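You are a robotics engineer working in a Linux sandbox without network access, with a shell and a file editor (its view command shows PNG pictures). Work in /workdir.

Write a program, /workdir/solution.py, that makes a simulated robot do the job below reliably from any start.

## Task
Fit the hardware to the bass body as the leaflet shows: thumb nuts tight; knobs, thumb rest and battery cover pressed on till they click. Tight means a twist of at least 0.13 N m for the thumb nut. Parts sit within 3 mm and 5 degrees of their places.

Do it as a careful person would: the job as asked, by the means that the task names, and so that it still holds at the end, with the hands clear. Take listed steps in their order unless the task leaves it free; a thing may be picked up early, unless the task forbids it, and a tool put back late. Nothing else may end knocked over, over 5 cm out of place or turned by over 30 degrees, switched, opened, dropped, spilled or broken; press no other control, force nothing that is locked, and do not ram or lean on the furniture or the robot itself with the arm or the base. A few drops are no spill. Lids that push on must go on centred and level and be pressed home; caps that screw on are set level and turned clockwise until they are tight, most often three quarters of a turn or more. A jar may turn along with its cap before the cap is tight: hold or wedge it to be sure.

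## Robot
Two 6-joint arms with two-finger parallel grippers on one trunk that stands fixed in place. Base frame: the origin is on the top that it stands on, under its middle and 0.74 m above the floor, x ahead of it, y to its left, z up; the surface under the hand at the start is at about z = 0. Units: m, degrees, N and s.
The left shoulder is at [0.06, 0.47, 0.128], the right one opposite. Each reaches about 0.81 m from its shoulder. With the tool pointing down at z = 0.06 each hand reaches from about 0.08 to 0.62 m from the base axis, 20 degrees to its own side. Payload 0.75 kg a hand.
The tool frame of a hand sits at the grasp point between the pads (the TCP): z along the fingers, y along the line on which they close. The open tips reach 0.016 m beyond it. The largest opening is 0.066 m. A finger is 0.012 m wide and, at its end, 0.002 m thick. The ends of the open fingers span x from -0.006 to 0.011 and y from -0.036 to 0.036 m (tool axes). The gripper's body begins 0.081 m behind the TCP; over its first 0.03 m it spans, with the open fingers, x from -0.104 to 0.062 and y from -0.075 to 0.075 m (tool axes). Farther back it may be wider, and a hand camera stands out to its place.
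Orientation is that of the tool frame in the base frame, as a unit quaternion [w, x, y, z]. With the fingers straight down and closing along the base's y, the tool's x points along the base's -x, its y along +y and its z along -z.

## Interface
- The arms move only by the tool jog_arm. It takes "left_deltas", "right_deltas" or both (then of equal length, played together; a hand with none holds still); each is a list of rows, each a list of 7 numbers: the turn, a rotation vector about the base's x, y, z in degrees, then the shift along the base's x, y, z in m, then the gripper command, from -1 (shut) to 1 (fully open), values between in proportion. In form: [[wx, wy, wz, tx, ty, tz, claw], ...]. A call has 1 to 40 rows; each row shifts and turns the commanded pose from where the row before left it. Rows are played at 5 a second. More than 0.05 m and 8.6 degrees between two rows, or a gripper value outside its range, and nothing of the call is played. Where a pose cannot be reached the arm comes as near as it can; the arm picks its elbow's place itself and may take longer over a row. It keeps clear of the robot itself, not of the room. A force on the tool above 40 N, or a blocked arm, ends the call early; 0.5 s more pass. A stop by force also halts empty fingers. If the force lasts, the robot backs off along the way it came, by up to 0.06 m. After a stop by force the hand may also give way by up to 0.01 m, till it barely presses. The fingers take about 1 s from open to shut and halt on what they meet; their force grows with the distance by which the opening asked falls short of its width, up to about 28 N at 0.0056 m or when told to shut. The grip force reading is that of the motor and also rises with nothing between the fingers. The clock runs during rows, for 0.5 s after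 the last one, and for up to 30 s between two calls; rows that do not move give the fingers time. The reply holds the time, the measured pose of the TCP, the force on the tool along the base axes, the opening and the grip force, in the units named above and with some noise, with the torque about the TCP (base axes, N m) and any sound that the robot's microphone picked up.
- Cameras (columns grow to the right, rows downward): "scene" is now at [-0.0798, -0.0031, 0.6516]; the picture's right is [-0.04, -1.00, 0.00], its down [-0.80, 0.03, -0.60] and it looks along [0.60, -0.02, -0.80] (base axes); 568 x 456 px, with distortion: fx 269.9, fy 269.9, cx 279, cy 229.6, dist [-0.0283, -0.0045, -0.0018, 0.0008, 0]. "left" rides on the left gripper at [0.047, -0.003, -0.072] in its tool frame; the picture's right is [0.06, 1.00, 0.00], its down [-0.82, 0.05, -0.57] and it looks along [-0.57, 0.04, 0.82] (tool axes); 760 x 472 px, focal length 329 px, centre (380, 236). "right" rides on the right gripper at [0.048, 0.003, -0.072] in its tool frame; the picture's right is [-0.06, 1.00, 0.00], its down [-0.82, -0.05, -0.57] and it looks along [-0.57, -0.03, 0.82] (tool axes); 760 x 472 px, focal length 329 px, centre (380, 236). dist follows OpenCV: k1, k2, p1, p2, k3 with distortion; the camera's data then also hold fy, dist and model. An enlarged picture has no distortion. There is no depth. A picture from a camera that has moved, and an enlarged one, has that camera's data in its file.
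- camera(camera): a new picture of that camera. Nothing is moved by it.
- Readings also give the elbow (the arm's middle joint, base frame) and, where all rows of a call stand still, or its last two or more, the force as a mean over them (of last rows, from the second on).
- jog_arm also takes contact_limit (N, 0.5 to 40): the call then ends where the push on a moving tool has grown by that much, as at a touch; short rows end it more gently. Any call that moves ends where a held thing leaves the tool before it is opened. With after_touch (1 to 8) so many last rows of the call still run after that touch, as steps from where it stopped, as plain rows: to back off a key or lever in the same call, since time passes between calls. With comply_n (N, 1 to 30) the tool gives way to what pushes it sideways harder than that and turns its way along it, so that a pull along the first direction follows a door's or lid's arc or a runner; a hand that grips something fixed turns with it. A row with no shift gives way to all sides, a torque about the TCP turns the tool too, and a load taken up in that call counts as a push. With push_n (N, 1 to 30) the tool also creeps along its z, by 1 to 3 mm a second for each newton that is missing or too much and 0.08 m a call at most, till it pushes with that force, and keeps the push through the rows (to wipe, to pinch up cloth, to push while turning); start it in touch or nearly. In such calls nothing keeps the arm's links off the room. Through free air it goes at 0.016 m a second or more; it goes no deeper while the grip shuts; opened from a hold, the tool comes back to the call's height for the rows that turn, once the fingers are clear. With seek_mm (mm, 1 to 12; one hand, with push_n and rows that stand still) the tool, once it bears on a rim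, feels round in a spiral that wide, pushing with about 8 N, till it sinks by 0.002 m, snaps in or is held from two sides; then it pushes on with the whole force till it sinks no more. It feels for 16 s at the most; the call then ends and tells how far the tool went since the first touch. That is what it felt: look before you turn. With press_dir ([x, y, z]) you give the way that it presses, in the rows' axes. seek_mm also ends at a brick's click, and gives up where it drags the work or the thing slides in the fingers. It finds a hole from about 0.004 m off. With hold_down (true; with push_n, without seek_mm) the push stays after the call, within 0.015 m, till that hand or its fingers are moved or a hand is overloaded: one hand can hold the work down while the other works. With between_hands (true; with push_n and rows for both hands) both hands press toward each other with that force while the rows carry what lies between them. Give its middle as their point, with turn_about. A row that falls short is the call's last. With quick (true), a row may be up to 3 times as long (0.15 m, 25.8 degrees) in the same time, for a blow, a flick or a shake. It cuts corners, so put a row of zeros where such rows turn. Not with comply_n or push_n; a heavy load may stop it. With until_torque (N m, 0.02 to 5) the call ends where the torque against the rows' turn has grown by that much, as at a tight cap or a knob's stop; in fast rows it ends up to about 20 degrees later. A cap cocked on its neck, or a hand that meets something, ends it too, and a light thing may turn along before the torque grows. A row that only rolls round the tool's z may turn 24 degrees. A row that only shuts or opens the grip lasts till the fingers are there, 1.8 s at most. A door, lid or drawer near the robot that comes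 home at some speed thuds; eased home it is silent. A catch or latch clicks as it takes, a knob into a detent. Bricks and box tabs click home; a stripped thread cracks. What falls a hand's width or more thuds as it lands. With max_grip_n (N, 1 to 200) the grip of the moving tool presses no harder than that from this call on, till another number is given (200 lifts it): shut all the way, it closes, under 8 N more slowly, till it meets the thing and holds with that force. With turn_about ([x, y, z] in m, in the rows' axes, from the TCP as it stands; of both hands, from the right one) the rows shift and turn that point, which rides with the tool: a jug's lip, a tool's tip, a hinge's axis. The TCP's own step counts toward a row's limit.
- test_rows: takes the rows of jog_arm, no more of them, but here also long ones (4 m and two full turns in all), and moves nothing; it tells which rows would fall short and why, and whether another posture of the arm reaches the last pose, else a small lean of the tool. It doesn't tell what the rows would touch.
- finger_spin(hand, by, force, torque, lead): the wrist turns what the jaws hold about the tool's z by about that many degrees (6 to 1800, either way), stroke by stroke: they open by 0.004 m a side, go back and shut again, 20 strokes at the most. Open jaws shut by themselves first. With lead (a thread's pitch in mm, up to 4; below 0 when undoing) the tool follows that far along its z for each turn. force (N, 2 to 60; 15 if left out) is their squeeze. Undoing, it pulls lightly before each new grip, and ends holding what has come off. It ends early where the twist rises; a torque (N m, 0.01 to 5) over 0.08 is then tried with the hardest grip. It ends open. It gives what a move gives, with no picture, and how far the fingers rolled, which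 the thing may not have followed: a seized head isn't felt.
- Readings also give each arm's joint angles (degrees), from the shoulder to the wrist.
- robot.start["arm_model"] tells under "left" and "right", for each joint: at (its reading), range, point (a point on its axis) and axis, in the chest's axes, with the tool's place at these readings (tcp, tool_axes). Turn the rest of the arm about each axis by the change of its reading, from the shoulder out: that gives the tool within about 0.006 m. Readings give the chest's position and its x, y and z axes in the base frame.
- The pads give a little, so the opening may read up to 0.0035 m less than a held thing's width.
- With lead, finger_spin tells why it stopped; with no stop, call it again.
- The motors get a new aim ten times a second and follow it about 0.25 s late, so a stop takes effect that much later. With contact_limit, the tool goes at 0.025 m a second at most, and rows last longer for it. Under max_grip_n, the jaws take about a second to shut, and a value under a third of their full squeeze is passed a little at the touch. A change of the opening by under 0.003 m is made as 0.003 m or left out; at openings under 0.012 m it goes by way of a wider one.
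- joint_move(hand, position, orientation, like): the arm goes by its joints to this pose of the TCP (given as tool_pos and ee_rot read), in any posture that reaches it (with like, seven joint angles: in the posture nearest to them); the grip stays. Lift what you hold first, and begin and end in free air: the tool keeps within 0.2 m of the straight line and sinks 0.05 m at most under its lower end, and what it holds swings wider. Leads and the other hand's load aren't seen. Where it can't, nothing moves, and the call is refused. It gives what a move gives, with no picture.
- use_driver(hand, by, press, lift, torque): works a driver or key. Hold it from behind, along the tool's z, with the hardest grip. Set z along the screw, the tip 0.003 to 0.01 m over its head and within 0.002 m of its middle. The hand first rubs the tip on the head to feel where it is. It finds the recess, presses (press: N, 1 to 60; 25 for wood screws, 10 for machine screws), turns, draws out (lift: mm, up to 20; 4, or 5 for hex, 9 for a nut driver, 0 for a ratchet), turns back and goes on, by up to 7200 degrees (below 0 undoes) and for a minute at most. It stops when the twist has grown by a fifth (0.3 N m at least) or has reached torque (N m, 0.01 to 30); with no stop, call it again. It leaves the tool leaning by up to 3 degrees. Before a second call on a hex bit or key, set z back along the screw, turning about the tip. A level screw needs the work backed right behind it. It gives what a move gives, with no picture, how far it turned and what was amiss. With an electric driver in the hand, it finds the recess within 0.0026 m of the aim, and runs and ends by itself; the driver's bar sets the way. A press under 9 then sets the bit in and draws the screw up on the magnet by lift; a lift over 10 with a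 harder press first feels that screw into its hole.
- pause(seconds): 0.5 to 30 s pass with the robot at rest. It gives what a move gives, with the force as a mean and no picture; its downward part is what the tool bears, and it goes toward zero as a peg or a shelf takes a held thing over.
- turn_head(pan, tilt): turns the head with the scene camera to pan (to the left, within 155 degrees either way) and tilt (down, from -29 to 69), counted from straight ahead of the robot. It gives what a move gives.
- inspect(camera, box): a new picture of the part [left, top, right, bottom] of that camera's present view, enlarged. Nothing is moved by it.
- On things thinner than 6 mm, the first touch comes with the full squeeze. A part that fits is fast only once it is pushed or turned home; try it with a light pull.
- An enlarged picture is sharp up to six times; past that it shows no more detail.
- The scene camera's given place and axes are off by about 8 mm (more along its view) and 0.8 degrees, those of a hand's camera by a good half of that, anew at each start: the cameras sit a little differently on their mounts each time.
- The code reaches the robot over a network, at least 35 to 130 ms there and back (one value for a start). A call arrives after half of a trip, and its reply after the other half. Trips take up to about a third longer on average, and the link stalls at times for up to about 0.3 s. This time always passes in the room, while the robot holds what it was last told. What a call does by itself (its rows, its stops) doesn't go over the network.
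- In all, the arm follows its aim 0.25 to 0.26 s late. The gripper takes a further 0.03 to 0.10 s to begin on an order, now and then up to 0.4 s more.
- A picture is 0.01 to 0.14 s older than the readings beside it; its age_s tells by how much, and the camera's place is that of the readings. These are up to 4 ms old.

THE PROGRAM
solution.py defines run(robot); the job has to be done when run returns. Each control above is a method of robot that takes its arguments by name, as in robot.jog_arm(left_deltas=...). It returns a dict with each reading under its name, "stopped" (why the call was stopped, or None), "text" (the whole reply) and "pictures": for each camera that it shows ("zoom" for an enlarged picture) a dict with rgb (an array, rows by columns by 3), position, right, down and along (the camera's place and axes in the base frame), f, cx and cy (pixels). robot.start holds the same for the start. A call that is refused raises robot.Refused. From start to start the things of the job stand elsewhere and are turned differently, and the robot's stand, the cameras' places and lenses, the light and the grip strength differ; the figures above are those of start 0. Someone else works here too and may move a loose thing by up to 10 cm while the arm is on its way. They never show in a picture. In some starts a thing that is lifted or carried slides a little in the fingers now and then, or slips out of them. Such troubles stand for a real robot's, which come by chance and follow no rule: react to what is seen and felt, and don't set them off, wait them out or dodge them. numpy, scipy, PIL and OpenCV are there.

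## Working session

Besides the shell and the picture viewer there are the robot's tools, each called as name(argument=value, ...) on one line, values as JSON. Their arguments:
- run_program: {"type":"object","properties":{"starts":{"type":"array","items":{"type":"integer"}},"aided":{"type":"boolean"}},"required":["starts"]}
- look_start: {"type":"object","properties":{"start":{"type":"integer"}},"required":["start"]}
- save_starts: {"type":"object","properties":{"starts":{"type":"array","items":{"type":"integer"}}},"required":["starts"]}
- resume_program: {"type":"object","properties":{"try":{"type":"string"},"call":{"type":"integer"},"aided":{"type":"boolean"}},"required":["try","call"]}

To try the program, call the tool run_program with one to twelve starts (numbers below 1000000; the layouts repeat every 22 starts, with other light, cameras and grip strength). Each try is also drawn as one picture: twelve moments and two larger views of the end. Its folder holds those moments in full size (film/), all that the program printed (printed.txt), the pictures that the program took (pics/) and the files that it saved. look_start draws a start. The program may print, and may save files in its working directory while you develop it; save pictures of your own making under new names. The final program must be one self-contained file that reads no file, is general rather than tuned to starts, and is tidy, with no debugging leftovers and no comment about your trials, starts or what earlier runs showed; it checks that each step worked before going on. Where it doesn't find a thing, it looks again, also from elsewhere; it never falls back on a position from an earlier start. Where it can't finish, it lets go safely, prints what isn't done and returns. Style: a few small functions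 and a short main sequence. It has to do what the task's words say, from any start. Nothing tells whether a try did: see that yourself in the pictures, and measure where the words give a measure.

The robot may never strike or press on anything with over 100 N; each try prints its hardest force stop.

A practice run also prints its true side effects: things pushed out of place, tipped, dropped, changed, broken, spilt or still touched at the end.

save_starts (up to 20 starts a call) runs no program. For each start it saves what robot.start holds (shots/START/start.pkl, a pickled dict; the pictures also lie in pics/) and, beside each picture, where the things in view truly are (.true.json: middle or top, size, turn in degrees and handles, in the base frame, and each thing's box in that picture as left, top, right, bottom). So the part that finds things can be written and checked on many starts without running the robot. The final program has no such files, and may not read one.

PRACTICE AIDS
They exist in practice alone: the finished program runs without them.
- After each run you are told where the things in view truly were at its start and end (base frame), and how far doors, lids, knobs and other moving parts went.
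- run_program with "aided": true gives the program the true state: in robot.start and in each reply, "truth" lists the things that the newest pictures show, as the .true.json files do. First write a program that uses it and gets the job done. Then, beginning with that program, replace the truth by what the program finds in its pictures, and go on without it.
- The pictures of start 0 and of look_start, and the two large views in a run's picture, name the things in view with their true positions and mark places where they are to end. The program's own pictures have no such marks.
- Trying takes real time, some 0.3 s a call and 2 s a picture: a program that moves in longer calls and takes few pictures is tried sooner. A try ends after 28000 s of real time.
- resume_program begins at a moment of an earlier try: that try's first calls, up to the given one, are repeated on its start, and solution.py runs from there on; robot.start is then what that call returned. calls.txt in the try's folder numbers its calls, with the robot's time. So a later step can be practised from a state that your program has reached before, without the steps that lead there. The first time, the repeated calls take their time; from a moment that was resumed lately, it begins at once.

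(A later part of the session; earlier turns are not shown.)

```bash
cd /workdir; cat src/h_*.py
```

```text
# ---------------------------------------------------------------- planning

def lattice(*ranges, pitch):
    """Points that fill a box, its faces included."""
    return np.array(list(product(*[np.linspace(low, high, int(np.ceil((high - low) / pitch)) + 1)
                                   for low, high in ranges])))


HAND_POINTS = np.vstack([lattice((-30, 30), (-76, 76), (-125, -80), pitch=30),
                         lattice((-104, -45), (-23, 23), (-150, -80), pitch=30),
                         lattice((38, 62), (-12, 12), (-90, -60), pitch=30),
                         lattice((-30, 30), (-30, 30), (-230, -150), pitch=60)])
LINK_POINTS = np.array([(35, 0, 0), (-35, 0, 0), (0, 35, 0), (0, -35, 0), (0, 0, -35)])


def finger_points(opening):
    return np.vstack([wedge[:4] + share * (wedge[[6, 4, 7, 5]] - wedge[:4])
                      for wedge in fingers(opening) for share in (0, 0.1, 0.2, 0.35, 0.6)] + knuckles(opening))


def bulk_points(kind):
    return lattice(*zip(kind.low, kind.high), pitch=8)


class Relief:
    """The height of all that the arms must keep clear of, seen from above."""
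    CORNER, CELL, SHAPE = np.array([-400.0, -900.0]), 1.5, (1200, 900)

    def __init__(self, table, leaflet, body, parts):
        self.height = np.full(self.SHAPE, 1000, np.float32)
        right, left, far = table
        self.lay(loop(far + 385, 885 - right, 0, 0, (far - 415) / 2, (915 + right) / 2), 0)
        self.lay(loop(2000, 400, 0, 0, 0, left + 195), 2)
        self.lay(carry(body, np.c_[BODY_RIM, np.zeros(len(BODY_RIM))]), BODY_TOP)
        for patch in BODY_SLOPES:
            self.lay(carry(body, patch), BODY_TOP - 1, lower=True)
        for rim, depth in POCKETS:
            self.lay(carry(body, rim), BODY_TOP - depth, lower=True)
        for stud in STUDS:
            self.add(carry(body, stud), 1)
        for solid in ROBOT_FEET + [block(150, 80, 20, 0, 900, x=-35)]:
            self.add(solid, 5)
        for x in range(0, 200, 8):
            self.add(carry(leaflet, block(8, 424, 0, 0, min((x + 8) * 262 / 151, 262), x=x + 4)), 8)
        for part in parts:
            for solid in part.kind.shape.solids:
                self.add(carry(part.pose, solid), 3 if part.place is None else 0.3)

    def lay(self, points, height, lower=False):
        mask = np.zeros(self.SHAPE, np.uint8)
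        paint(mask, points, self.CORNER, self.CELL, 1)
        self.height[(mask > 0) & ((self.height > height) | (not lower))] = height

    def add(self, solid, margin):
        plan = solid[:, None, :2] + margin * circle(2, 0)[:, :2]
        hull = cv2.convexHull(plan.reshape(-1, 2).astype(np.float32))[:, 0]
        low = np.clip(np.floor((hull.min(0) - self.CORNER) / self.CELL).astype(int), 0, None)
        high = np.ceil((hull.max(0) - self.CORNER) / self.CELL).astype(int) + 1
        window = self.height[low[1]:high[1], low[0]:high[0]]
        mask = np.zeros(window.shape, np.uint8)
        if mask.size:
            paint(mask, hull, self.CORNER + low * self.CELL, self.CELL, 1)
            np.maximum(window, mask * np.float32(solid[:, 2].max()), out=window)

    def under(self, points):
        cells = np.rint((points[..., :2] - self.CORNER) / self.CELL).astype(int)
        return self.height[np.clip(cells[..., 1], 0, self.SHAPE[0] - 1), np.clip(cells[..., 0], 0, self.SHAPE[1] - 1)]

    def above(self, poses, points):
        """For each pose, the least height of its points over the relief."""
        points = points @ np.swapaxes(poses[..., :3, :3], -1, -2) + poses[..., None, :3, 3]
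        return (points[..., 2] - self.under(points)).min(-1)

    def clearance(self, arm, joints, load):
        """The least height over the relief of the arm's links, its hand, and the points of a load."""
        tool, (bend, elbow, wrist) = forward(arm.shoulder, joints)
        links = np.stack([bend, elbow, wrist, (2 * elbow + wrist) / 3, (elbow + 2 * wrist) / 3], -2)
        links = links[..., None, :] + LINK_POINTS
        return np.minimum.reduce([(links[..., 2] - self.under(links)).min((-1, -2)), self.above(tool, HAND_POINTS) - 6,
                                  self.above(tool, load)])


@dataclass(eq=False)
class Grasp:
    tool: np.ndarray  # in the part's frame
    width: float
    opening: float  # of the fingers on their way to the part and from it


@dataclass
class Leg:
    """One carrying of a part by one arm, either to its place or to a spot from which it is taken again."""
    cost: float
    arm: Arm
    grasp: Grasp
    start: np.ndarray
    goal: np.ndarray
    final: bool = False


def tool_at(tips, yaw, lean, centre=TIPS):
    """The pose of a tool that points down, leans about its closing axis and has its tips at a point."""
    return upright(*tips, yaw) @ twist(np.r_[0, lean, 0, 0, 0, 0]) @ FINGERS_DOWN @ pose_of(None, -centre)


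def fitting_grasps(kind, spare=14):
    """Grasps from above, with which the part can be fitted."""
    centre = TIPS * [kind.fixing != "screw", 1, 1]
    sides = [(0, kind.size[1]), (np.pi / 2, kind.size[0])][:2 if kind.ways else 1]
    return [Grasp(tool_at((*kind.middle[:2], kind.tips), yaw + flip, lean, centre), width, min(width + spare, FULL_OPENING))
            for yaw, width in sides if width < WIDEST_GRASP for flip in ((0, np.pi) if kind.ways == 1 else (0,))
            for lean in np.array([0, 4, -4, 8, -8, 16, -16, 24, -24, 32, -32, 40, -40]) * DEG]


def turning_grasps(kind, spare):
    """Grasps on the part's middle from all around."""
    frames = [turn([0, 0, np.pi / 2]), np.eye(3), turn([np.pi / 2, 0, 0])]
    return [Grasp(pose_of(frame, kind.middle) @ tool_at((0, 0, 0), flip, lean) @ upright(z=2), width,
                  min(width + spare, FULL_OPENING))
            for frame, width in zip(frames, kind.size) if width < WIDEST_GRASP
            for flip in (0, np.pi) for lean in np.arange(0, 360, 11.25) * DEG]


def backed_off(tool, distance):
    return tool @ upright(z=-distance)


def lean_of(tools):
    return np.pi - tilt_of(tools)


def strain(arm, tools, rise):
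    """How awkward it is to work at these tool poses and so many mm above them; infinite if out of reach."""
    joints = arm.solve(np.stack([tools, upright(z=rise) @ tools]))
    cost = np.maximum(42 - joints[1, ..., 2] / DEG, 0) / 15 + np.maximum(np.abs(joints[0, ..., 5]) / DEG - 90, 0) / 150
    return np.where((arm.room_to_move(joints).min(0) > 0) & (lean_of(tools) < 62 * DEG), cost, np.inf), joints[0]


def rate_grasps(relief, arm, kind, poses, grasps, fitting=False):
    """The cost of each grasp on a part that stands at each pose, and the symmetric pose that gives it."""
    poses = np.array(poses)[:, None] @ kind.turns
    tools = poses[:, None] @ np.array([grasp.tool for grasp in grasps])[:, None]
    costs, joints = strain(arm, tools, kind.travel + 5 if fitting else 12)
    costs += lean_of(tools) / DEG / (25 if not fitting else 2 if kind.fixing == "screw" else 7)
    for index, grasp in enumerate(grasps):
        possible = np.isfinite(costs[:, index])
        load = np.vstack([finger_points(grasp.width + 6 if fitting else grasp.opening), finger_points(grasp.width + 2)])
        clear = relief.clearance(arm, joints[:, index][possible], load) > 0.7 - kind.sink * fitting
        costs[:, index][possible] += np.where(clear, max(grasp.width - 42, 0) / 25, np.inf)
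    best = costs.argmin(2)
    return costs.min(2), poses[np.arange(len(poses))[:, None], best]


def free_spots(relief, kind, rest, centre):
    """Poses around a point in which the part can rest free on the table or on the body, and what each costs."""
    grid = lattice(*[(middle - 190, middle + 190) for middle in centre[:2]], pitch=15)
    yaws = np.arange(0, 2 / max(kind.ways, 1), 1 / 12 if kind.ways else 2) * np.pi
    spots = np.array([upright(x, y, 0, yaw) for yaw in yaws for x, y in grid])
    spots[:, 2, 3] = relief.under(spots[:, :3, 3])
    spots = spots[np.isin(spots[:, 2, 3], (0, BODY_TOP))]
    half = np.abs(rest[:2, :3]) @ kind.size / 2
    around = lattice(*zip(-half - 8, half + 8), (0, 0), pitch=5)
    spots = spots[relief.above(spots, around) >= 0]
    borne = (relief.under(around @ np.swapaxes(spots[:, :3, :3], 1, 2) + spots[:, None, :3, 3]) == spots[:, 2, 3, None])
    spots = spots[borne.mean(1) >= (1 if kind.size.max() < WIDEST_GRASP else 0.7)]
    return spots @ rest, np.linalg.norm(spots[:, :2, 3] - centre[:2], axis=1) / 1000 + spots[:, 2, 3] / 100


def cheapest(costs, count):
    return [index for index in np.argsort(costs)[:count] if np.isfinite(costs[index])]


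class Planner:
    """Chooses the arm and the grasp for one part's next move."""
    RELAY_COST = 1.5

    def __init__(self, relief, arms, part, failed):
        self.relief, self.arms, self.part, self.kind, self.failed = relief, arms, part, part.kind, failed

    def rate(self, arm, poses, grasps, fitting=False):
        return rate_grasps(self.relief, arm, self.kind, poses, grasps, fitting)

    def rate_taking(self, arm, grasps):
        """Costs and poses for taking the part where it lies; grasps like those that failed cost more."""
        (costs,), (starts,) = self.rate(arm, [self.part.pose], grasps)
        for leg in self.failed:
            costs += [1.5 * (leg.arm is arm and norm(gap(leg.grasp.tool, grasp.tool)[:3]) < 6 * DEG) for grasp in grasps]
        return costs, starts

    def laying(self, arm, grasps, taking, spots, spot_costs):
        """The best leg that takes the part with one of the grasps and sets it on one of the spots."""
        costs, starts = taking
        chosen = cheapest(costs + lean_of(spots[0] @ np.array([grasp.tool for grasp in grasps])) ** 2, 6)
        if not chosen:
            return []
        laying, goals = self.rate(arm, spots, [grasps[index] for index in chosen])
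        laying += costs[chosen] + spot_costs[:, None]
        spot, index = np.unravel_index(laying.argmin(), laying.shape)
        return [Leg(laying[spot, index], arm, grasps[chosen[index]], starts[chosen[index]], goals[spot, index])]

    def toward(self, seat, spare):
        """Legs that bring an upright part to its seat, or to a spot from which it gets there better."""
        grasps, legs = fitting_grasps(self.kind, spare), []
        taking = {arm: self.rate_taking(arm, grasps) for arm in self.arms}
        fitting = {arm: [rated[0] for rated in self.rate(arm, [seat], grasps, True)] for arm in self.arms}
        for arm in self.arms:
            legs += [Leg(*entry, True) for entry in zip(taking[arm][0] + fitting[arm][0], [arm] * len(grasps), grasps,
                                                        taking[arm][1], fitting[arm][1])]
        least = sum(min(costs.min() for costs, _ in rated.values()) for rated in (taking, fitting))
        if min(leg.cost for leg in legs) > least + self.RELAY_COST:
            spots, spot_costs = free_spots(self.relief, self.kind, np.eye(4), (300, 0))
            onward = np.full(len(spots), np.inf)
            for arm in self.arms:
                for index in cheapest(fitting[arm][0], 5):
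                    onward = np.minimum(onward, self.rate(arm, spots, [grasps[index]])[0][:, 0] + fitting[arm][0][index])
            for arm in self.arms:
                legs += self.laying(arm, grasps, taking[arm], spots, spot_costs + onward + self.RELAY_COST)
        return legs

    def turning(self, rest, spare):
        """Legs that set a fallen part down in a resting pose."""
        grasps = turning_grasps(self.kind, spare)
        spots = free_spots(self.relief, self.kind, rest, self.part.pose[:2, 3])
        return sum((self.laying(arm, grasps, self.rate_taking(arm, grasps), *spots) for arm in self.arms), [])

    def next_leg(self, seat):
        standing = tilt_of(self.part.pose) < 5 * DEG
        for spare in (14, 7):
            for legs in ([lambda: self.toward(seat, spare)] * standing + [
                    lambda: self.turning(np.eye(4), spare), lambda: self.turning(self.kind.on_side, spare)]):
                leg = min(legs(), key=lambda leg: leg.cost, default=None)
                if leg and np.isfinite(leg.cost):
                    return leg
        return None


def overhead(arm, tool, rise, pull):
    """Joint angles for a pose above the given one, drawn toward the shoulder by pull mm or as far as needed."""
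    inward = np.r_[arm.shoulder[:2] - tool[:2, 3], 0]
    pulls = np.arange(min(pull, max(norm(inward) - 300, 0)), 300, 10)
    joints = arm.solve(np.array([moved(tool, np.r_[0, 0, 0, rise * UP + way * inward / norm(inward)]) for way in pulls]))
    return joints[np.argmax(joints[:, 2] > 28 * DEG)]


def joint_path(arm, stations):
    """Joint angles, one per row, that lead through the stations."""
    path = []
    for before, after in zip(stations, stations[1:]):
        way = norm(gap(forward(arm.shoulder, after)[0], forward(arm.shoulder, before)[0])[3:])
        rows = int(max(way / 28, np.abs(after - before).max() / (7 * DEG))) + 1
        path += [before + share * (after - before) for share in np.linspace(0, 1, rows + 1)[1:]]


def plan_route(relief, arm, goal, load):
    """The lowest path to a tool pose on which arm and load keep well clear of everything."""
    ends = [arm.tool, goal]
    first, last = arm.joints, arm.solve(goal)
    lowest = [carry(end, load)[:, 2].min() for end in ends]
    routes = [[first, last]] + [
        [first] + [overhead(arm, end, max(height - low, 0), pull) for end, low in zip(ends, lowest)] + [last]
        for height, pull in ((45, 0), (62, 0), (88, 0), (110, 50), (150, 120), (200, 200))]
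    rated = []
    for route in routes:
        path = joint_path(arm, route)
        knots = np.vstack([first, path])
        dense = np.vstack([knots[:-1] + share * np.diff(knots, axis=0) for share in (0.25, 0.5, 0.75, 1)])
        tools = forward(arm.shoulder, dense)[0]
        from_ends = np.min([np.linalg.norm(tools[:, :3, 3] - end[:3, 3], axis=1) for end in ends], 0)
        spare = (relief.clearance(arm, dense, load) - np.minimum(0.5 * from_ends - 3, 16)).min()
        rated.append((min(spare, 0), path))
    spare, path = max(rated, key=lambda entry: entry[0])
    if spare < -12:
        raise Trouble("no clear way for the arm")
    return path
```

```bash
cd /workdir; cat src/i_*.py src/j_*.py
```

```text
# ---------------------------------------------------------------- the bench

HEAD_TILT = 58
SEARCH_ORDER = ["pickup", "control plate", "bridge plate", "preamp", "battery", "battery cover", "thumb rest", "knob",
                "thumb nut", "saddle"]


def note(*words):
    pass


def snap(*words, **more):
    pass


def checkpoint(*words):
    pass


class Bench:
    """What is known of the table: the room, the body and every part."""

    def __init__(self, robot):
        self.robot = robot
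        self.arms = [Arm(robot, hand) for hand in SHOULDERS]
        self.parts, self.working = [], None
        self.table = self.leaflet = self.body = self.grain = self.scene_pose = None

    def relief(self, without=None):
        return Relief(self.table, self.leaflet, self.body, [part for part in self.parts if part is not without])

    def travel(self, arm, goal):
        """Moves a hand and its load through free air; the other hand gets out of the way first."""
        if self.working not in (None, arm):
            self.park()
        self.working = arm
        load = finger_points(arm.claw if arm.held is None else arm.opening)
        if arm.held is not None:
            load = np.vstack([load, carry(arm.grip, foot_points(arm.held.kind, 1))])
        stopped = arm.follow(plan_route(self.relief(arm.held), arm, goal, load))
        if stopped:
            raise Trouble(f"the arm was stopped on its way: {stopped}")

    def park(self):
        if self.working is not None:
            self.travel(self.working, parking_pose(self.working))
        self.working = None

    def scene(self, box, zoom):
        """The scene camera's view of a box of its picture, joined from enlarged tiles."""
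        shape = self.robot.start["pictures"]["scene"]["rgb"].shape
        size = np.array(shape[1::-1]) / zoom
        counts = np.maximum(np.ceil((np.subtract(box[2:], box[:2]) - 0.1 * size) / (0.9 * size)), 1).astype(int)
        middles = [(box[i] + box[i + 2]) / 2 + (np.arange(counts[i]) - (counts[i] - 1) / 2) * 0.9 * size[i]
                   for i in (0, 1)]
        tiles = [enlarge(self.robot, "scene", (x, y), shape, zoom) for y in middles[1] for x in middles[0]]
        return join_tiles(tiles, picture_pose(tiles[0]) if self.scene_pose is None else self.scene_pose)

    def scene_of(self, points, zoom):
        plain = View(self.robot.start["pictures"]["scene"], self.scene_pose)
        pixels = plain.project(points)
        return self.scene(np.r_[pixels.min(0), pixels.max(0)], zoom)

    def hide_fixtures(self, view):
        """Leaves only the bare table unhidden."""
        right, left, far = self.table
        view.hidden |= ~silhouette(view, loop(far + 20, left - right - 16, 0, 0, far / 2 - 18, (left + right) / 2))
        view.hide([LEAFLET], self.leaflet, 3)
        view.hide(ROBOT_FEET, np.eye(4), 5)
        walls = [np.array([(*corner, z) for corner in side for z in (0, -BODY_TOP)])
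                 for side in zip(BODY_RIM, np.roll(BODY_RIM, 1, 0))]
        view.hide(walls, self.body, 3)
        top = view.project(carry(self.body, np.insert(BODY_RIM, 2, 0, axis=1)))
        cv2.fillPoly(view.hidden, [top.astype(np.int32)], 1)

    def move_body(self, pose):
        """Notes the body's new pose; what lies on it has gone along."""
        body = upright(*pose[:2, 3], BODY_TOP, yaw_of(pose))
        for part in self.parts:
            if part.place is not None:
                part.pose = body @ part.place
        self.body = body

    def sight_body(self, arm):
        """The body's pose as this arm has it just here, and the view that shows it."""
        picture, body = arm.look().picture, self.body
        for searched in (False, True):
            view = arm.view(picture)
            for part in self.parts:
                pose = part.pose if part.place is None else body @ part.place
                view.hide(part.kind.shape.solids, arm.tool @ arm.grip if part is arm.held else pose, 2)
            view.hide(STUDS, body, 2)
            assumed = view.pose
            patches = self.grain.place_camera(view, body, spread((0.25, 0.25, 1.5), 3))
            note("  body", patches, gap(assumed @ inverse(view.pose) @ body, self.body))
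            if patches >= 15:
                body = assumed @ inverse(view.pose) @ body
                self.move_body(body)
                return body, arm.view(picture)
            view.pose = assumed
            if not searched:
                body = self.grain.search(view, body)
        raise Trouble("the body is not where it was")


def parking_pose(arm):
    return upright(300, arm.shoulder[1], 280) @ FINGERS_DOWN


def survey(bench):
    """Finds the body, the leaflet and the table's edges; returns the view of the whole table."""
    for arm in bench.arms:
        arm.jump(parking_pose(arm))
    bench.robot.turn_head(pan=0, tilt=HEAD_TILT)
    view = bench.scene((20, 80, 548, 355), 3)
    body = find_body(view)
    bench.scene_pose, bench.body = levelled(view.pose, body.pose)
    close = bench.scene_of(carry(bench.body, np.insert(BODY_RIM * 0.9, 2, 0, axis=1)), 5)
    body = refine(close, BODY, bench.body, spread(1, 10), 1.5)
    if body.support < 0.6:
        raise Trouble("the body was not found")
    bench.grain = Grain(close, body.pose)
    bench.scene_pose, bench.body = levelled(close.pose, body.pose)
    view.pose = bench.scene_pose
    bench.leaflet = find_leaflet(view).pose
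    view.hide([LEAFLET], bench.leaflet, 3)
    bench.table = find_table(view)
    return view


def list_parts(bench, view):
    """Adds the parts that the view shows on the table and that are still missing from the bench's list."""
    bench.hide_fixtures(view)
    for part in bench.parts:
        view.hide(part.kind.shape.solids, part.pose, 3)
    maps = colour_maps(view)
    for kind in sorted(KINDS, key=lambda kind: SEARCH_ORDER.index(kind.name)):
        missing = len(kind.places) - sum(part.kind is kind for part in bench.parts)
        for score, pose in find_kind(view, kind, missing, maps) if missing else ():
            bench.parts.append(Part(kind, upright(*pose[:2, 3], 0, yaw_of(pose))))
            taken = silhouette(view, carry(pose, kind.points), 2)
            view.hidden[taken] = 1
            for colour in maps.values():
                colour[taken] = 0
            note("found", kind.name, score, pose[:2, 3])


# ---------------------------------------------------------------- calibration

def fit_fingers(arm, view):
    """Where the finger wedges are seen, in the tool frame that the camera's given place implies."""
    view.pose, shape = arm.mount, Shape(fingers(arm.opening))
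    view.hidden[:] = 1
    view.hidden[:400, 120:-120] = 0
    starts = [pose for z in range(-15, 16, 3) for pose in search(view, shape, [upright(z=z)], 13, 1, 2)]
    return max((refine(view, shape, np.eye(4), spread(0.45, 5), 1.5, start=pose) for pose in starts),
               key=lambda fit: fit.strength)


def viewpoints(bench, arm, count):
    """Tool poses in varied postures from which the hand's camera looks at the body from well above it."""
    bearing = np.arctan2(*(bench.body[:2, 3] - arm.shoulder[:2])[::-1])
    tools = []
    for x, y, roll, out, side, distance in product((-20, 50, 120), (-50, 0, 50), (-75, -35, 0, 35, 75), (-12, 0, 22),
                                                   (-18, 0, 18), (200, 250)):
        tool = (upright(yaw=bearing) @ twist(np.r_[side * DEG, -out * DEG, 0, 0, 0, 0]) @ upright(yaw=roll * DEG)
                @ FINGERS_DOWN)
        tool[:3, 3] = carry(bench.body, (x, y, 0)) - carry(tool @ arm.eye, (0, -0.2 * distance, distance))
        tools.append(tool)
    tools = np.array(tools)
    joints = arm.solve(tools)
    usable = ((arm.room_to_move(joints) > 6 * DEG) & ((tools @ arm.eye)[:, 2, 2] < -0.62) & (tools[:, 2, 3] > 125)
              & (bench.relief().clearance(arm, joints, finger_points(FULL_OPENING)) > 50))
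    tools, joints = tools[usable], joints[usable] * [2, 1.5, 1.5, 1, 1, 0.7]
    chosen = [np.linalg.norm(joints - joints.mean(0), axis=1).argmin()]
    while len(chosen) < count:
        chosen.append(np.linalg.norm(joints[:, None] - joints[chosen], axis=2).min(1).argmax())
    return tools[chosen[:1] + sorted(chosen[1:], key=lambda index: joints[index, 5])]


def adjust(bench, sightings, body, eyes):
    """Fits each arm's joint offsets, shoulder and camera, and the body's place, to the sightings of the body."""
    doubts = np.r_[np.full(6, 2.5 * DEG), 0.7, 0.7, 2, spread(0.4, (0.4, 0.4, 0.8))]

    def misses(values):
        bench.body = moved(body, np.r_[0, 0, values[:3] * [1 * DEG, 12, 12], 0])
        for arm, own in zip(bench.arms, values[3:].reshape(2, -1) * doubts):
            arm.offsets, arm.shoulder = own[:6], arm.nominal_shoulder + own[6:9]
            arm.eye = twist(own[9:]) @ eyes.get(arm, arm.mount)
        return np.concatenate([values] + [
            gap(bench.body @ camera, forward(arm.shoulder, read + arm.offsets)[0] @ arm.eye) / spread(0.12, 0.6)
            for arm, read, camera in sightings])

    return misses(optimize.least_squares(misses, np.zeros(3 + 2 * len(doubts)), loss="soft_l1", f_scale=2).x)


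def calibrate(bench):
    """Learns where each hand and its camera truly are for given readings."""
    body, sightings, eyes = bench.body, [], {}
    for arm in bench.arms:
        best = Fit(np.eye(4))
        for tool in viewpoints(bench, arm, 8):
            bench.travel(arm, tool)
            view = arm.look()
            if best.support < 0.85:
                seen = fit_fingers(arm, View(view.picture, arm.mount))
                best = max(best, seen, key=lambda fit: fit.strength)
                eyes[arm] = arm.eye = inverse(best.pose) @ arm.mount
                view = arm.view(view.picture)
            view.hide(STUDS, bench.body, 5)
            patches = bench.grain.place_camera(view, bench.body, spread(5, 25), True)
            if patches >= 30:
                sightings.append((arm, arm.read, inverse(bench.body) @ view.pose))
                residual = adjust(bench, sightings, body, eyes)
            note("cal", arm.hand, patches, best.support, np.std(residual[33:]))
        if sum(sighting[0] is arm for sighting in sightings) < 4:
            raise Trouble(f"the {arm.hand} hand's camera did not see the body")
    bench.park()
    shift = bench.body @ inverse(body)
    bench.scene_pose, bench.leaflet = shift @ bench.scene_pose, shift @ bench.leaflet


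# ---------------------------------------------------------------- handling parts

def level(pose):
    return upright(*pose[:3, 3], yaw_of(pose))


def within_reach(arm, tool):
    return forward(arm.shoulder, overhead(arm, tool, 0, 0))[0]


def zoom_for(arm, kind, pose):
    """An enlargement at which the part fills about half of the hand camera's picture."""
    view = View(arm.robot.start["pictures"][arm.hand], arm.tool @ arm.eye)
    pixels = view.project(carry(pose, kind.points))
    zoom = (0.55 * np.array(view.rgb.shape[1::-1]) / np.ptp(pixels, axis=0)).min()
    return 1.0 if zoom < 1.3 else min(zoom, 3.5)


def sight_part(arm, kind, pose, radius):
    """Fits a part that stands near the pose to a new picture from the hand's camera."""
    view = arm.look(carry(pose, (0, 0, kind.height / 2)), min(zoom_for(arm, kind, pose), 2.0))
    yaws = np.arange(-9, 9.1, 150 / kind.size.max()) * DEG if kind.ways else [0]
    starts = search(view, kind.shape, [raised(pose, z) @ upright(yaw=yaw) for yaw in yaws for z in (0, -5, 5)], radius, 1.0, 6)
    fit = max((refine(view, kind.shape, start, spread((0.6, 0.6, 3), 4), 2) for start in starts),
              key=lambda fit: fit.support + fit.strength)
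    snap("part", view, [(kind.shape, fit.pose)])
    note("  sight", kind.name, fit.support, fit.strength, fit.seen, gap(fit.pose, pose))
    return fit


def above(shape, height):
    """What a shape shows of itself when it is sunk up to a height."""
    solids = [np.c_[solid[:, :2], np.maximum(solid[:, 2], min(height, solid[:, 2].max() - 0.5))] for solid in shape.solids]
    return Shape(solids, shape.marks)


def sight_held(arm, view=None, sunk=0.0):
    """Measures how the held part lies in the fingers, where it may have slid."""
    kind, pose, axes = arm.held.kind, arm.tool @ arm.grip, arm.tool[:3, :3]
    shape, zoom = above(kind.shape, sunk), zoom_for(arm, kind, pose)
    if zoom > 1 or view is None:
        view = arm.look(carry(pose, (0, 0, kind.height / 2)), zoom)
    fit = refine(view, shape, pose, spread((1, 1, 1), (1.5, 0.5, 1)), 1.5, axes)
    pivot = pose_of(None, TIPS)
    slides = [arm.tool @ pivot @ twist(np.r_[0, tilt * DEG, 0, x, 0, z]) @ inverse(pivot) @ arm.grip
              for tilt in (0, -6, 6) for x in (0, -3, 3) for z in (0, -3, 3, 6)]
    slid = max((refine(view, shape, pose, spread((1.5, 6, 1.5), (4, 0.5, 4)), 1.5, axes, start) for start in slides),
               key=lambda fit: fit.support)
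    note("  held", fit.support, slid.support, fit.seen, gap(inverse(arm.tool) @ fit.pose, arm.grip), gap(inverse(arm.tool) @ slid.pose, arm.grip))
    fit = slid if slid.support > fit.support + 0.05 else fit
    snap("held", view, [(shape, fit.pose)])
    arm.grip = inverse(arm.tool) @ fit.pose
    return fit


def take(bench, part, leg):
    """Looks at the part from close by, grips it and lifts it a little."""
    arm, grasp, kind = leg.arm, leg.grasp, part.kind
    over_top = (kind.height - kind.tips) / np.cos(grasp.lean)
    arm.claw = FULL_OPENING
    bench.travel(arm, within_reach(arm, backed_off(leg.start @ grasp.tool, over_top + 25)))
    fit = sight_part(arm, kind, leg.start, 16)
    if fit.support < 0.4:
        raise Trouble(f"the {kind.name} is not where it was")
    part.pose = level(fit.pose) if kind.ways else upright(*fit.pose[:3, 3], yaw_of(leg.start))
    tool = part.pose @ grasp.tool
    arm.claw = grasp.approach_opening
    note("  settle", arm.settle(backed_off(tool, min(over_top, 12) + 4), 1.0))
    for _ in range(2):
        arm.glide(tool, 4)
        note("  down", gap(tool, arm.tool))
        if gap(tool, arm.tool)[5] > -1.5:
            break
    arm.set_opening(0)
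    note("  grip", arm.opening, grasp.width, arm.reply[arm.hand + "_gripper_force"], gap(tool, arm.tool))
    if not -5 < arm.opening - grasp.width < 2:
        raise Trouble(f"the fingers missed the {kind.name}")
    arm.held, arm.grip = part, inverse(arm.tool) @ part.pose
    arm.grip[1, 3] = (inverse(grasp.tool))[1, 3]


def let_go(arm, opening, rise=25):
    arm.set_opening(opening)
    arm.held = None
    arm.glide(within_reach(arm, backed_off(arm.tool, rise)))


def set_down(bench, part, leg):
    arm = leg.arm
    bench.travel(arm, within_reach(arm, raised(leg.goal, 20) @ inverse(arm.grip)))
    sight_held(arm)
    arm.settle(raised(leg.goal, 5) @ inverse(arm.grip), 1.5)
    arm.play(np.zeros((6, 6)), push_n=3, press_dir=[0, 0, -1])
    note("  laid", gap(arm.tool @ arm.grip, leg.goal))
    part.pose = upright(*(arm.tool @ arm.grip)[:2, 3], leg.goal[2, 3], yaw_of(arm.tool @ arm.grip))
    let_go(arm, leg.grasp.width + 10)
```

```bash
cd /workdir; cat dev/harness.py dev/build.py dev/tplan.py dev/snaps.sh; echo ------; cat runs/019_start26/solution.py; echo -----; cat runs/017_start26/solution.py
```

```text
import sys; sys.path.insert(0,'/workdir/dev')
from dv import *
import dv,traceback,copy
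class Proxy:
    def __init__(s,robot): s.r=robot; s.start=robot.start; s.Refused=robot.Refused; s.n=0; s.t=0; s.log=[]; s.truth=robot.start.get('truth'); s.keep=True
    def __getattr__(s,n):
        if n.startswith('__'): raise AttributeError(n)
        f=getattr(s.r,n)
        def g(**k):
            s.n+=1; r=f(**k); s.t=r.get('time',s.t); s.last=r
            if r.get('truth'): s.truth=r['truth']
            q=dict(r); q['pictures']={c:{a:b for a,b in p.items() if a!='rgb'} for c,p in r.get('pictures',{}).items()}; s.log.append((n,k,q))
            extra={a:b for a,b in r.items() if a not in ('text','pictures','truth','time','stopped','chest position','chest axes','head pan, tilt') and not a.startswith(('left_','right_')) and 'joints allow' not in a}
            if n not in('inspect','camera') and (r.get('stopped') or extra): note('   >',n,r.get('stopped'),extra)
            return r
        return g
    def __getstate__(s): return dict(start=s.start,n=s.n,t=s.t)
    def __setstate__(s,d): s.__dict__.update(d)
RB=None; LOG=None
def fmt(w):
    if isinstance(w,(float,np.floating)): return '%.2f'%w
    if isinstance(w,np.ndarray) and w.shape==(6,): return sh(w)
    if isinstance(w,np.ndarray) and w.shape==(4,4): return '(%.1f %.1f %.1f %.1f°)'%(*w[:3,3],yaw_of(w)/DEG)
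    return str(w)
def note(*w): LOG.write(f'{RB.n} {RB.t:.0f}s '+' '.join(fmt(x) for x in w)+'\n'); LOG.flush()
def keep(name,view,*extra):
    pic={a:b for a,b in view.picture.items() if a!='rgb'}
    pickle.dump((cv2.imencode('.png',view.rgb)[1],pic,view.pose,cv2.imencode('.png',view.hidden)[1],extra),open(f'view_{RB.n:04d}_{name}.pkl','wb'))
def snap(name,view,items,**k):
    keep(name,view,[n for n,s in SHAPES.items() if s is items[0][0]],[i[1] for i in items])
    try: cv2.imwrite(f'snap_{RB.n:04d}_{name}.jpg',label(overlay(view,items,**k),f'{RB.n} {name}')[:,:,::-1],[1,93])
    except Exception as e: note('snapfail',e)
def checkpoint(bench,name):
    pickle.dump(bench,open(f'ck_{name}.pkl','wb')); note('CK',name)
def restore(path):
    b=pickle.load(open(path,'rb')); now=RB.start; RB.start=b.robot.start; RB.n=b.robot.n; b.robot=RB
    K={k.name:k for k in KINDS}
    for a in b.arms: a.robot=RB
    for p in b.parts: p.kind=K[p.kind.name]
    return b
def main(robot,fn):
    global RB,LOG
    RB=Proxy(robot); LOG=open('log.txt','w'); S.note=note; S.snap=snap; S.checkpoint=checkpoint; t=time.time()
    try: fn(RB)
    except Exception: note(traceback.format_exc()); print(traceback.format_exc()[-700:])
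    finally: pickle.dump(RB.log,open('log.pkl','wb')); print('calls',RB.n,'robot s',RB.t,'real',round(time.time()-t),'cpu',round(time.process_time()))
import glob,sys,os
def text(): return ''.join(open(f).read() for f in sorted(glob.glob('/workdir/src/*.py')))
def load(ns=None):
    import types
    m=types.ModuleType('sol'); sys.modules['sol']=m
    for f in sorted(glob.glob('/workdir/src/*.py')): exec(compile(open(f).read(),f,'exec'),m.__dict__)
    return m
from dv import *
class R: pass
rb=R(); rb.start=pickle.load(open('/workdir/shots/0/start.pkl','rb')); arms=[Arm(rb,h) for h in('left','right')]
K={k.name:k for k in KINDS}
if not os.path.exists('/tmp/worlds.pkl'):
    S_=pickle.load(open('/tmp/surv.pkl','rb')); W={}
    for s,(v,z,B,tr) in S_.items():
        lf=find_leaflet(v); v.hide([LEAFLET],lf.pose,3); tb=find_table(v); r,l,far=tb
        v.hidden|=~silhouette(v,loop(far+20,l-r-16,0,0,far/2-18,(l+r)/2)); v.hide(ROBOT_FEET,np.eye(4),5)
        for a,b in zip(BODY_RIM,np.roll(BODY_RIM,1,0)): v.hide([np.array([(*p,z) for p in (a,b) for z in (0,-40)])],B,3)
        cv2.fillPoly(v.hidden,[v.project(carry(B,np.c_[BODY_RIM,0*BODY_RIM[:,0]])).astype(np.int32)],1)
        W[s]=(tb,lf.pose,B,truths(tr)+[('thumb nut',P) for _,P in find_kind(v,K['thumb nut'],4,colour_maps(v))])
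    pickle.dump(W,open('/tmp/worlds.pkl','wb'))
W=pickle.load(open('/tmp/worlds.pkl','rb'))
for s,(tb,lf,B,T) in W.items():
    if sys.argv[1:] and str(s) not in sys.argv[1:]: continue
    parts=[Part(K[n],P) for n,P in T]; msg=''; t=time.time()
    for k in KINDS:
        for place,part in zip(k.places,[p for p in parts if p.kind is k]):
            msg+=' '+k.name[:2]+k.name[-1]+':'
            for it in range(4):
                rel=Relief(tb,lf,B,[p for p in parts if p is not part])
                leg=plan_leg(rel,arms,part,B@place,lambda:relay_spots(rel,k,(280,0,yaw_of(B)),180),[])
                if leg is None: msg+='NONE'; break
                msg+=f"{leg.arm.hand[0].upper()}{leg.grasp.lean/DEG:.0f}"+(f"({leg.cost:.1f})" if leg.cost>3 else '')
                part.pose=leg.goal
                if leg.final: break
            part.pose=B@place; part.place=place
    print(s,round(time.time()-t),msg)
#!/bin/bash
# usage: snaps.sh run cols pattern...
r=$1; c=$2; shift 2; f=""
for p in "$@"; do f="$f $(ls /workdir/runs/$r/snap_*$p*.jpg 2>/dev/null)"; done
python3 - $c $(echo $f | tr ' ' '\n' | sort -u) <<'P'
import sys,cv2; sys.path.insert(0,'/workdir/dev')
from sheet import sheet
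sheet([cv2.imread(f)[:,:,::-1] for f in sys.argv[2:]],cols=int(sys.argv[1]))
P
------
import sys; sys.path.insert(0,'/workdir/dev')
import harness as H
from harness import *
def truth(k,pose):
    for t in H.RB.truth or []:
        if NAMES.get(t['name'],t['name'])==k.name and norm(np.array(t['centre'][:2])*1000-pose[:2,3])<10: note('  TRUTH',t['centre'],t['yaw'],t['tilt'],t['foot_top_z'])
def where(b,arm,place,tag):
    B,v=b.sight_body(arm); sight_held(arm,v)
    d=gap(arm.tool@arm.grip,B@place)
    note('  ',tag,d,'open',arm.opening,'F',arm.reply[arm.hand+'_contact_force']); truth(arm.held.kind,B@place); return d,B@place
DOWN=[0,0,-1]
def st(arm,goal,tag):
    t=arm.tool; r=arm.reply; h=arm.hand
    note('    ',tag,'q6',arm.read[5]/DEG,'stud in tool',np.round(carry(inverse(t),goal[:3,3]),2),'axis',np.round(t[:2,2]/DEG,2),'aim-read',np.round((arm.aimed[:,2]-arm.read_rotation[:,2])[:2]/DEG,2),'open',arm.opening,'F',r[h+'_contact_force'],'T',r[h+'_ft_torque'],'g',r[h+'_gripper_force'])
def roll(arm,angle,rate=23.9):
    n=int(abs(angle)/(rate*DEG))+1
    return [np.r_[arm.aimed[:,2]*angle/n,0,0,0]]*n
def exp(rb):
    b=restore('/workdir/runs/017_start26/ck_nut_in.pkl'); arm=b.arms[1]; part=arm.held; k=part.kind; place=k.places[2]; goal=b.body@place
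    st(arm,goal,'start')
    poses=forward(arm.nominal_shoulder,np.array([arm.joints+arm.slack*arm.STICK,arm.joints])-arm.offsets-arm.SAG)[0]; rel=gap(poses[1],poses[0]); note('relax',rel,arm.slack)
    arm.play([rel]); arm.slack*=0; st(arm,goal,'relaxed')
    foot=6.2
    for i in range(12):
        q0=arm.read[5]; ang=160*DEG-q0
        r=arm.play(roll(arm,ang),until_torque=0.1,max_grip_n=15); foot-=(arm.read[5]-q0)/2/np.pi
        st(arm,goal,'turned'); B,v=b.sight_body(arm); truth(k,goal); goal=B@place; snap('turn',v,[(k.shape,raised(goal,foot))],half=110); note('foot',foot)
        if r: break
        arm.claw=29; arm.play([np.zeros(6)]*3+roll(arm,-160*DEG-arm.read[5])); st(arm,goal,'back')
        want=goal[:3,3]+UP*(max(foot+5.5,9)+15.5); miss=want-arm.tool[:3,3]; ax=np.cross(arm.tool[:3,2],-goal[:3,2])
        arm.claw=0; arm.play([np.r_[0.5*ax,0.7*miss]]+[np.zeros(6)]*4); st(arm,goal,'shut')
    checkpoint(b,'nut_tight')
    for g in (15,200):
        arm.claw=29; arm.play([np.zeros(6)]*3+roll(arm,-60*DEG-arm.read[5])); arm.claw=0; arm.play(np.zeros((6,6)),max_grip_n=g); st(arm,goal,'shut')
        for i in range(12):
            arm.play(roll(arm,5*DEG)+[np.zeros(6)]*2); st(arm,goal,'wind'); arm.look(); truth(k,goal)
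def run(robot): H.main(robot,exp)
-----
import sys; sys.path.insert(0,'/workdir/dev')
import harness as H
from harness import *
def truth(k,pose):
    for t in H.RB.truth or []:
        if NAMES.get(t['name'],t['name'])==k.name and norm(np.array(t['centre'][:2])*1000-pose[:2,3])<10: note('  TRUTH',t['centre'],t['yaw'],t['tilt'],t['foot_top_z'])
def where(b,arm,place,tag):
    B,v=b.sight_body(arm); sight_held(arm,v)
    d=gap(arm.tool@arm.grip,B@place)
    note('  ',tag,d,'open',arm.opening,'F',arm.reply[arm.hand+'_contact_force']); truth(arm.held.kind,B@place); return d,B@place
DOWN=[0,0,-1]
def st(arm,goal,tag):
    t=arm.tool; r=arm.reply; h=arm.hand
    note('    ',tag,'q6',arm.read[5]/DEG,'stud in tool',np.round(carry(inverse(t),goal[:3,3]),2),'axis',np.round(t[:2,2]/DEG,2),'aim-read',np.round((arm.aimed[:,2]-arm.read_rotation[:,2])[:2]/DEG,2),'open',arm.opening,'F',r[h+'_contact_force'],'T',r[h+'_ft_torque'],'g',r[h+'_gripper_force'])
def roll(arm,angle,rate=23.9):
    n=int(abs(angle)/(rate*DEG))+1
    return [np.r_[arm.aimed[:,2]*angle/n,0,0,0]]*n
def exp(rb):
    b=restore('/workdir/runs/014_start26/ck_bridge_plate.pkl')
    for a in b.arms: a.clicks=0; a.take_reading(a.reply); a.aimed=a.read_rotation
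    b.park(); b.arms[1].jump(parking_pose(b.arms[1]))
    k=KINDS[5]; place=k.places[2]
    part=[p for p in b.parts if p.kind is k and p.place is None][0]
    rel=b.relief(part); leg=plan_leg(rel,b.arms,part,b.body@place,lambda:relay_spots(rel,k,(280,0,yaw_of(b.body)),180),[])
    note(k.name,leg.arm.hand,leg.grasp.width,leg.grasp.lean/DEG,leg.final,leg.goal)
    take(b,part,leg); arm=leg.arm
    arm.glide(raised(arm.tool,12),3)
    place=inverse(b.body)@leg.goal; tr=8
    for it in range(4):
        if it==0: b.travel(arm,within_reach(arm,raised(leg.goal,tr+20)@inverse(arm.grip)))
        else: arm.glide(raised(arm.tool,tr+8-d[5]))
        d,goal=where(b,arm,place,'hover')
        note('  settle',arm.settle(raised(goal,tr+2.5)@inverse(arm.grip),0.5,8))
        r=arm.play(np.zeros((5,6)),push_n=3,press_dir=DOWN)
        d,goal=where(b,arm,place,'in')
        if d[5]<tr-1.2: break
    checkpoint(b,'nut_in')
    st(arm,goal,'start')
    for i in range(10):
        ang=160*DEG-arm.read[5]
        if i==0: r=arm.play(roll(arm,ang),until_torque=0.2,max_grip_n=15,push_n=2,press_dir=DOWN)
        else: r=arm.play(roll(arm,ang/2),until_torque=0.2); st(arm,goal,'mid'); r=r or arm.play(roll(arm,ang/2),until_torque=0.2)
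        st(arm,goal,'turned'); B,v=b.sight_body(arm); truth(k,goal); goal=B@place; snap('turn',v,[(k.shape,goal)],half=110)
        if r: break
        arm.set_opening(28); arm.play(roll(arm,-160*DEG-arm.read[5])); st(arm,goal,'back'); arm.set_opening(0); st(arm,goal,'shut')
    checkpoint(b,'nut_tight')
def run(robot): H.main(robot,exp)
```

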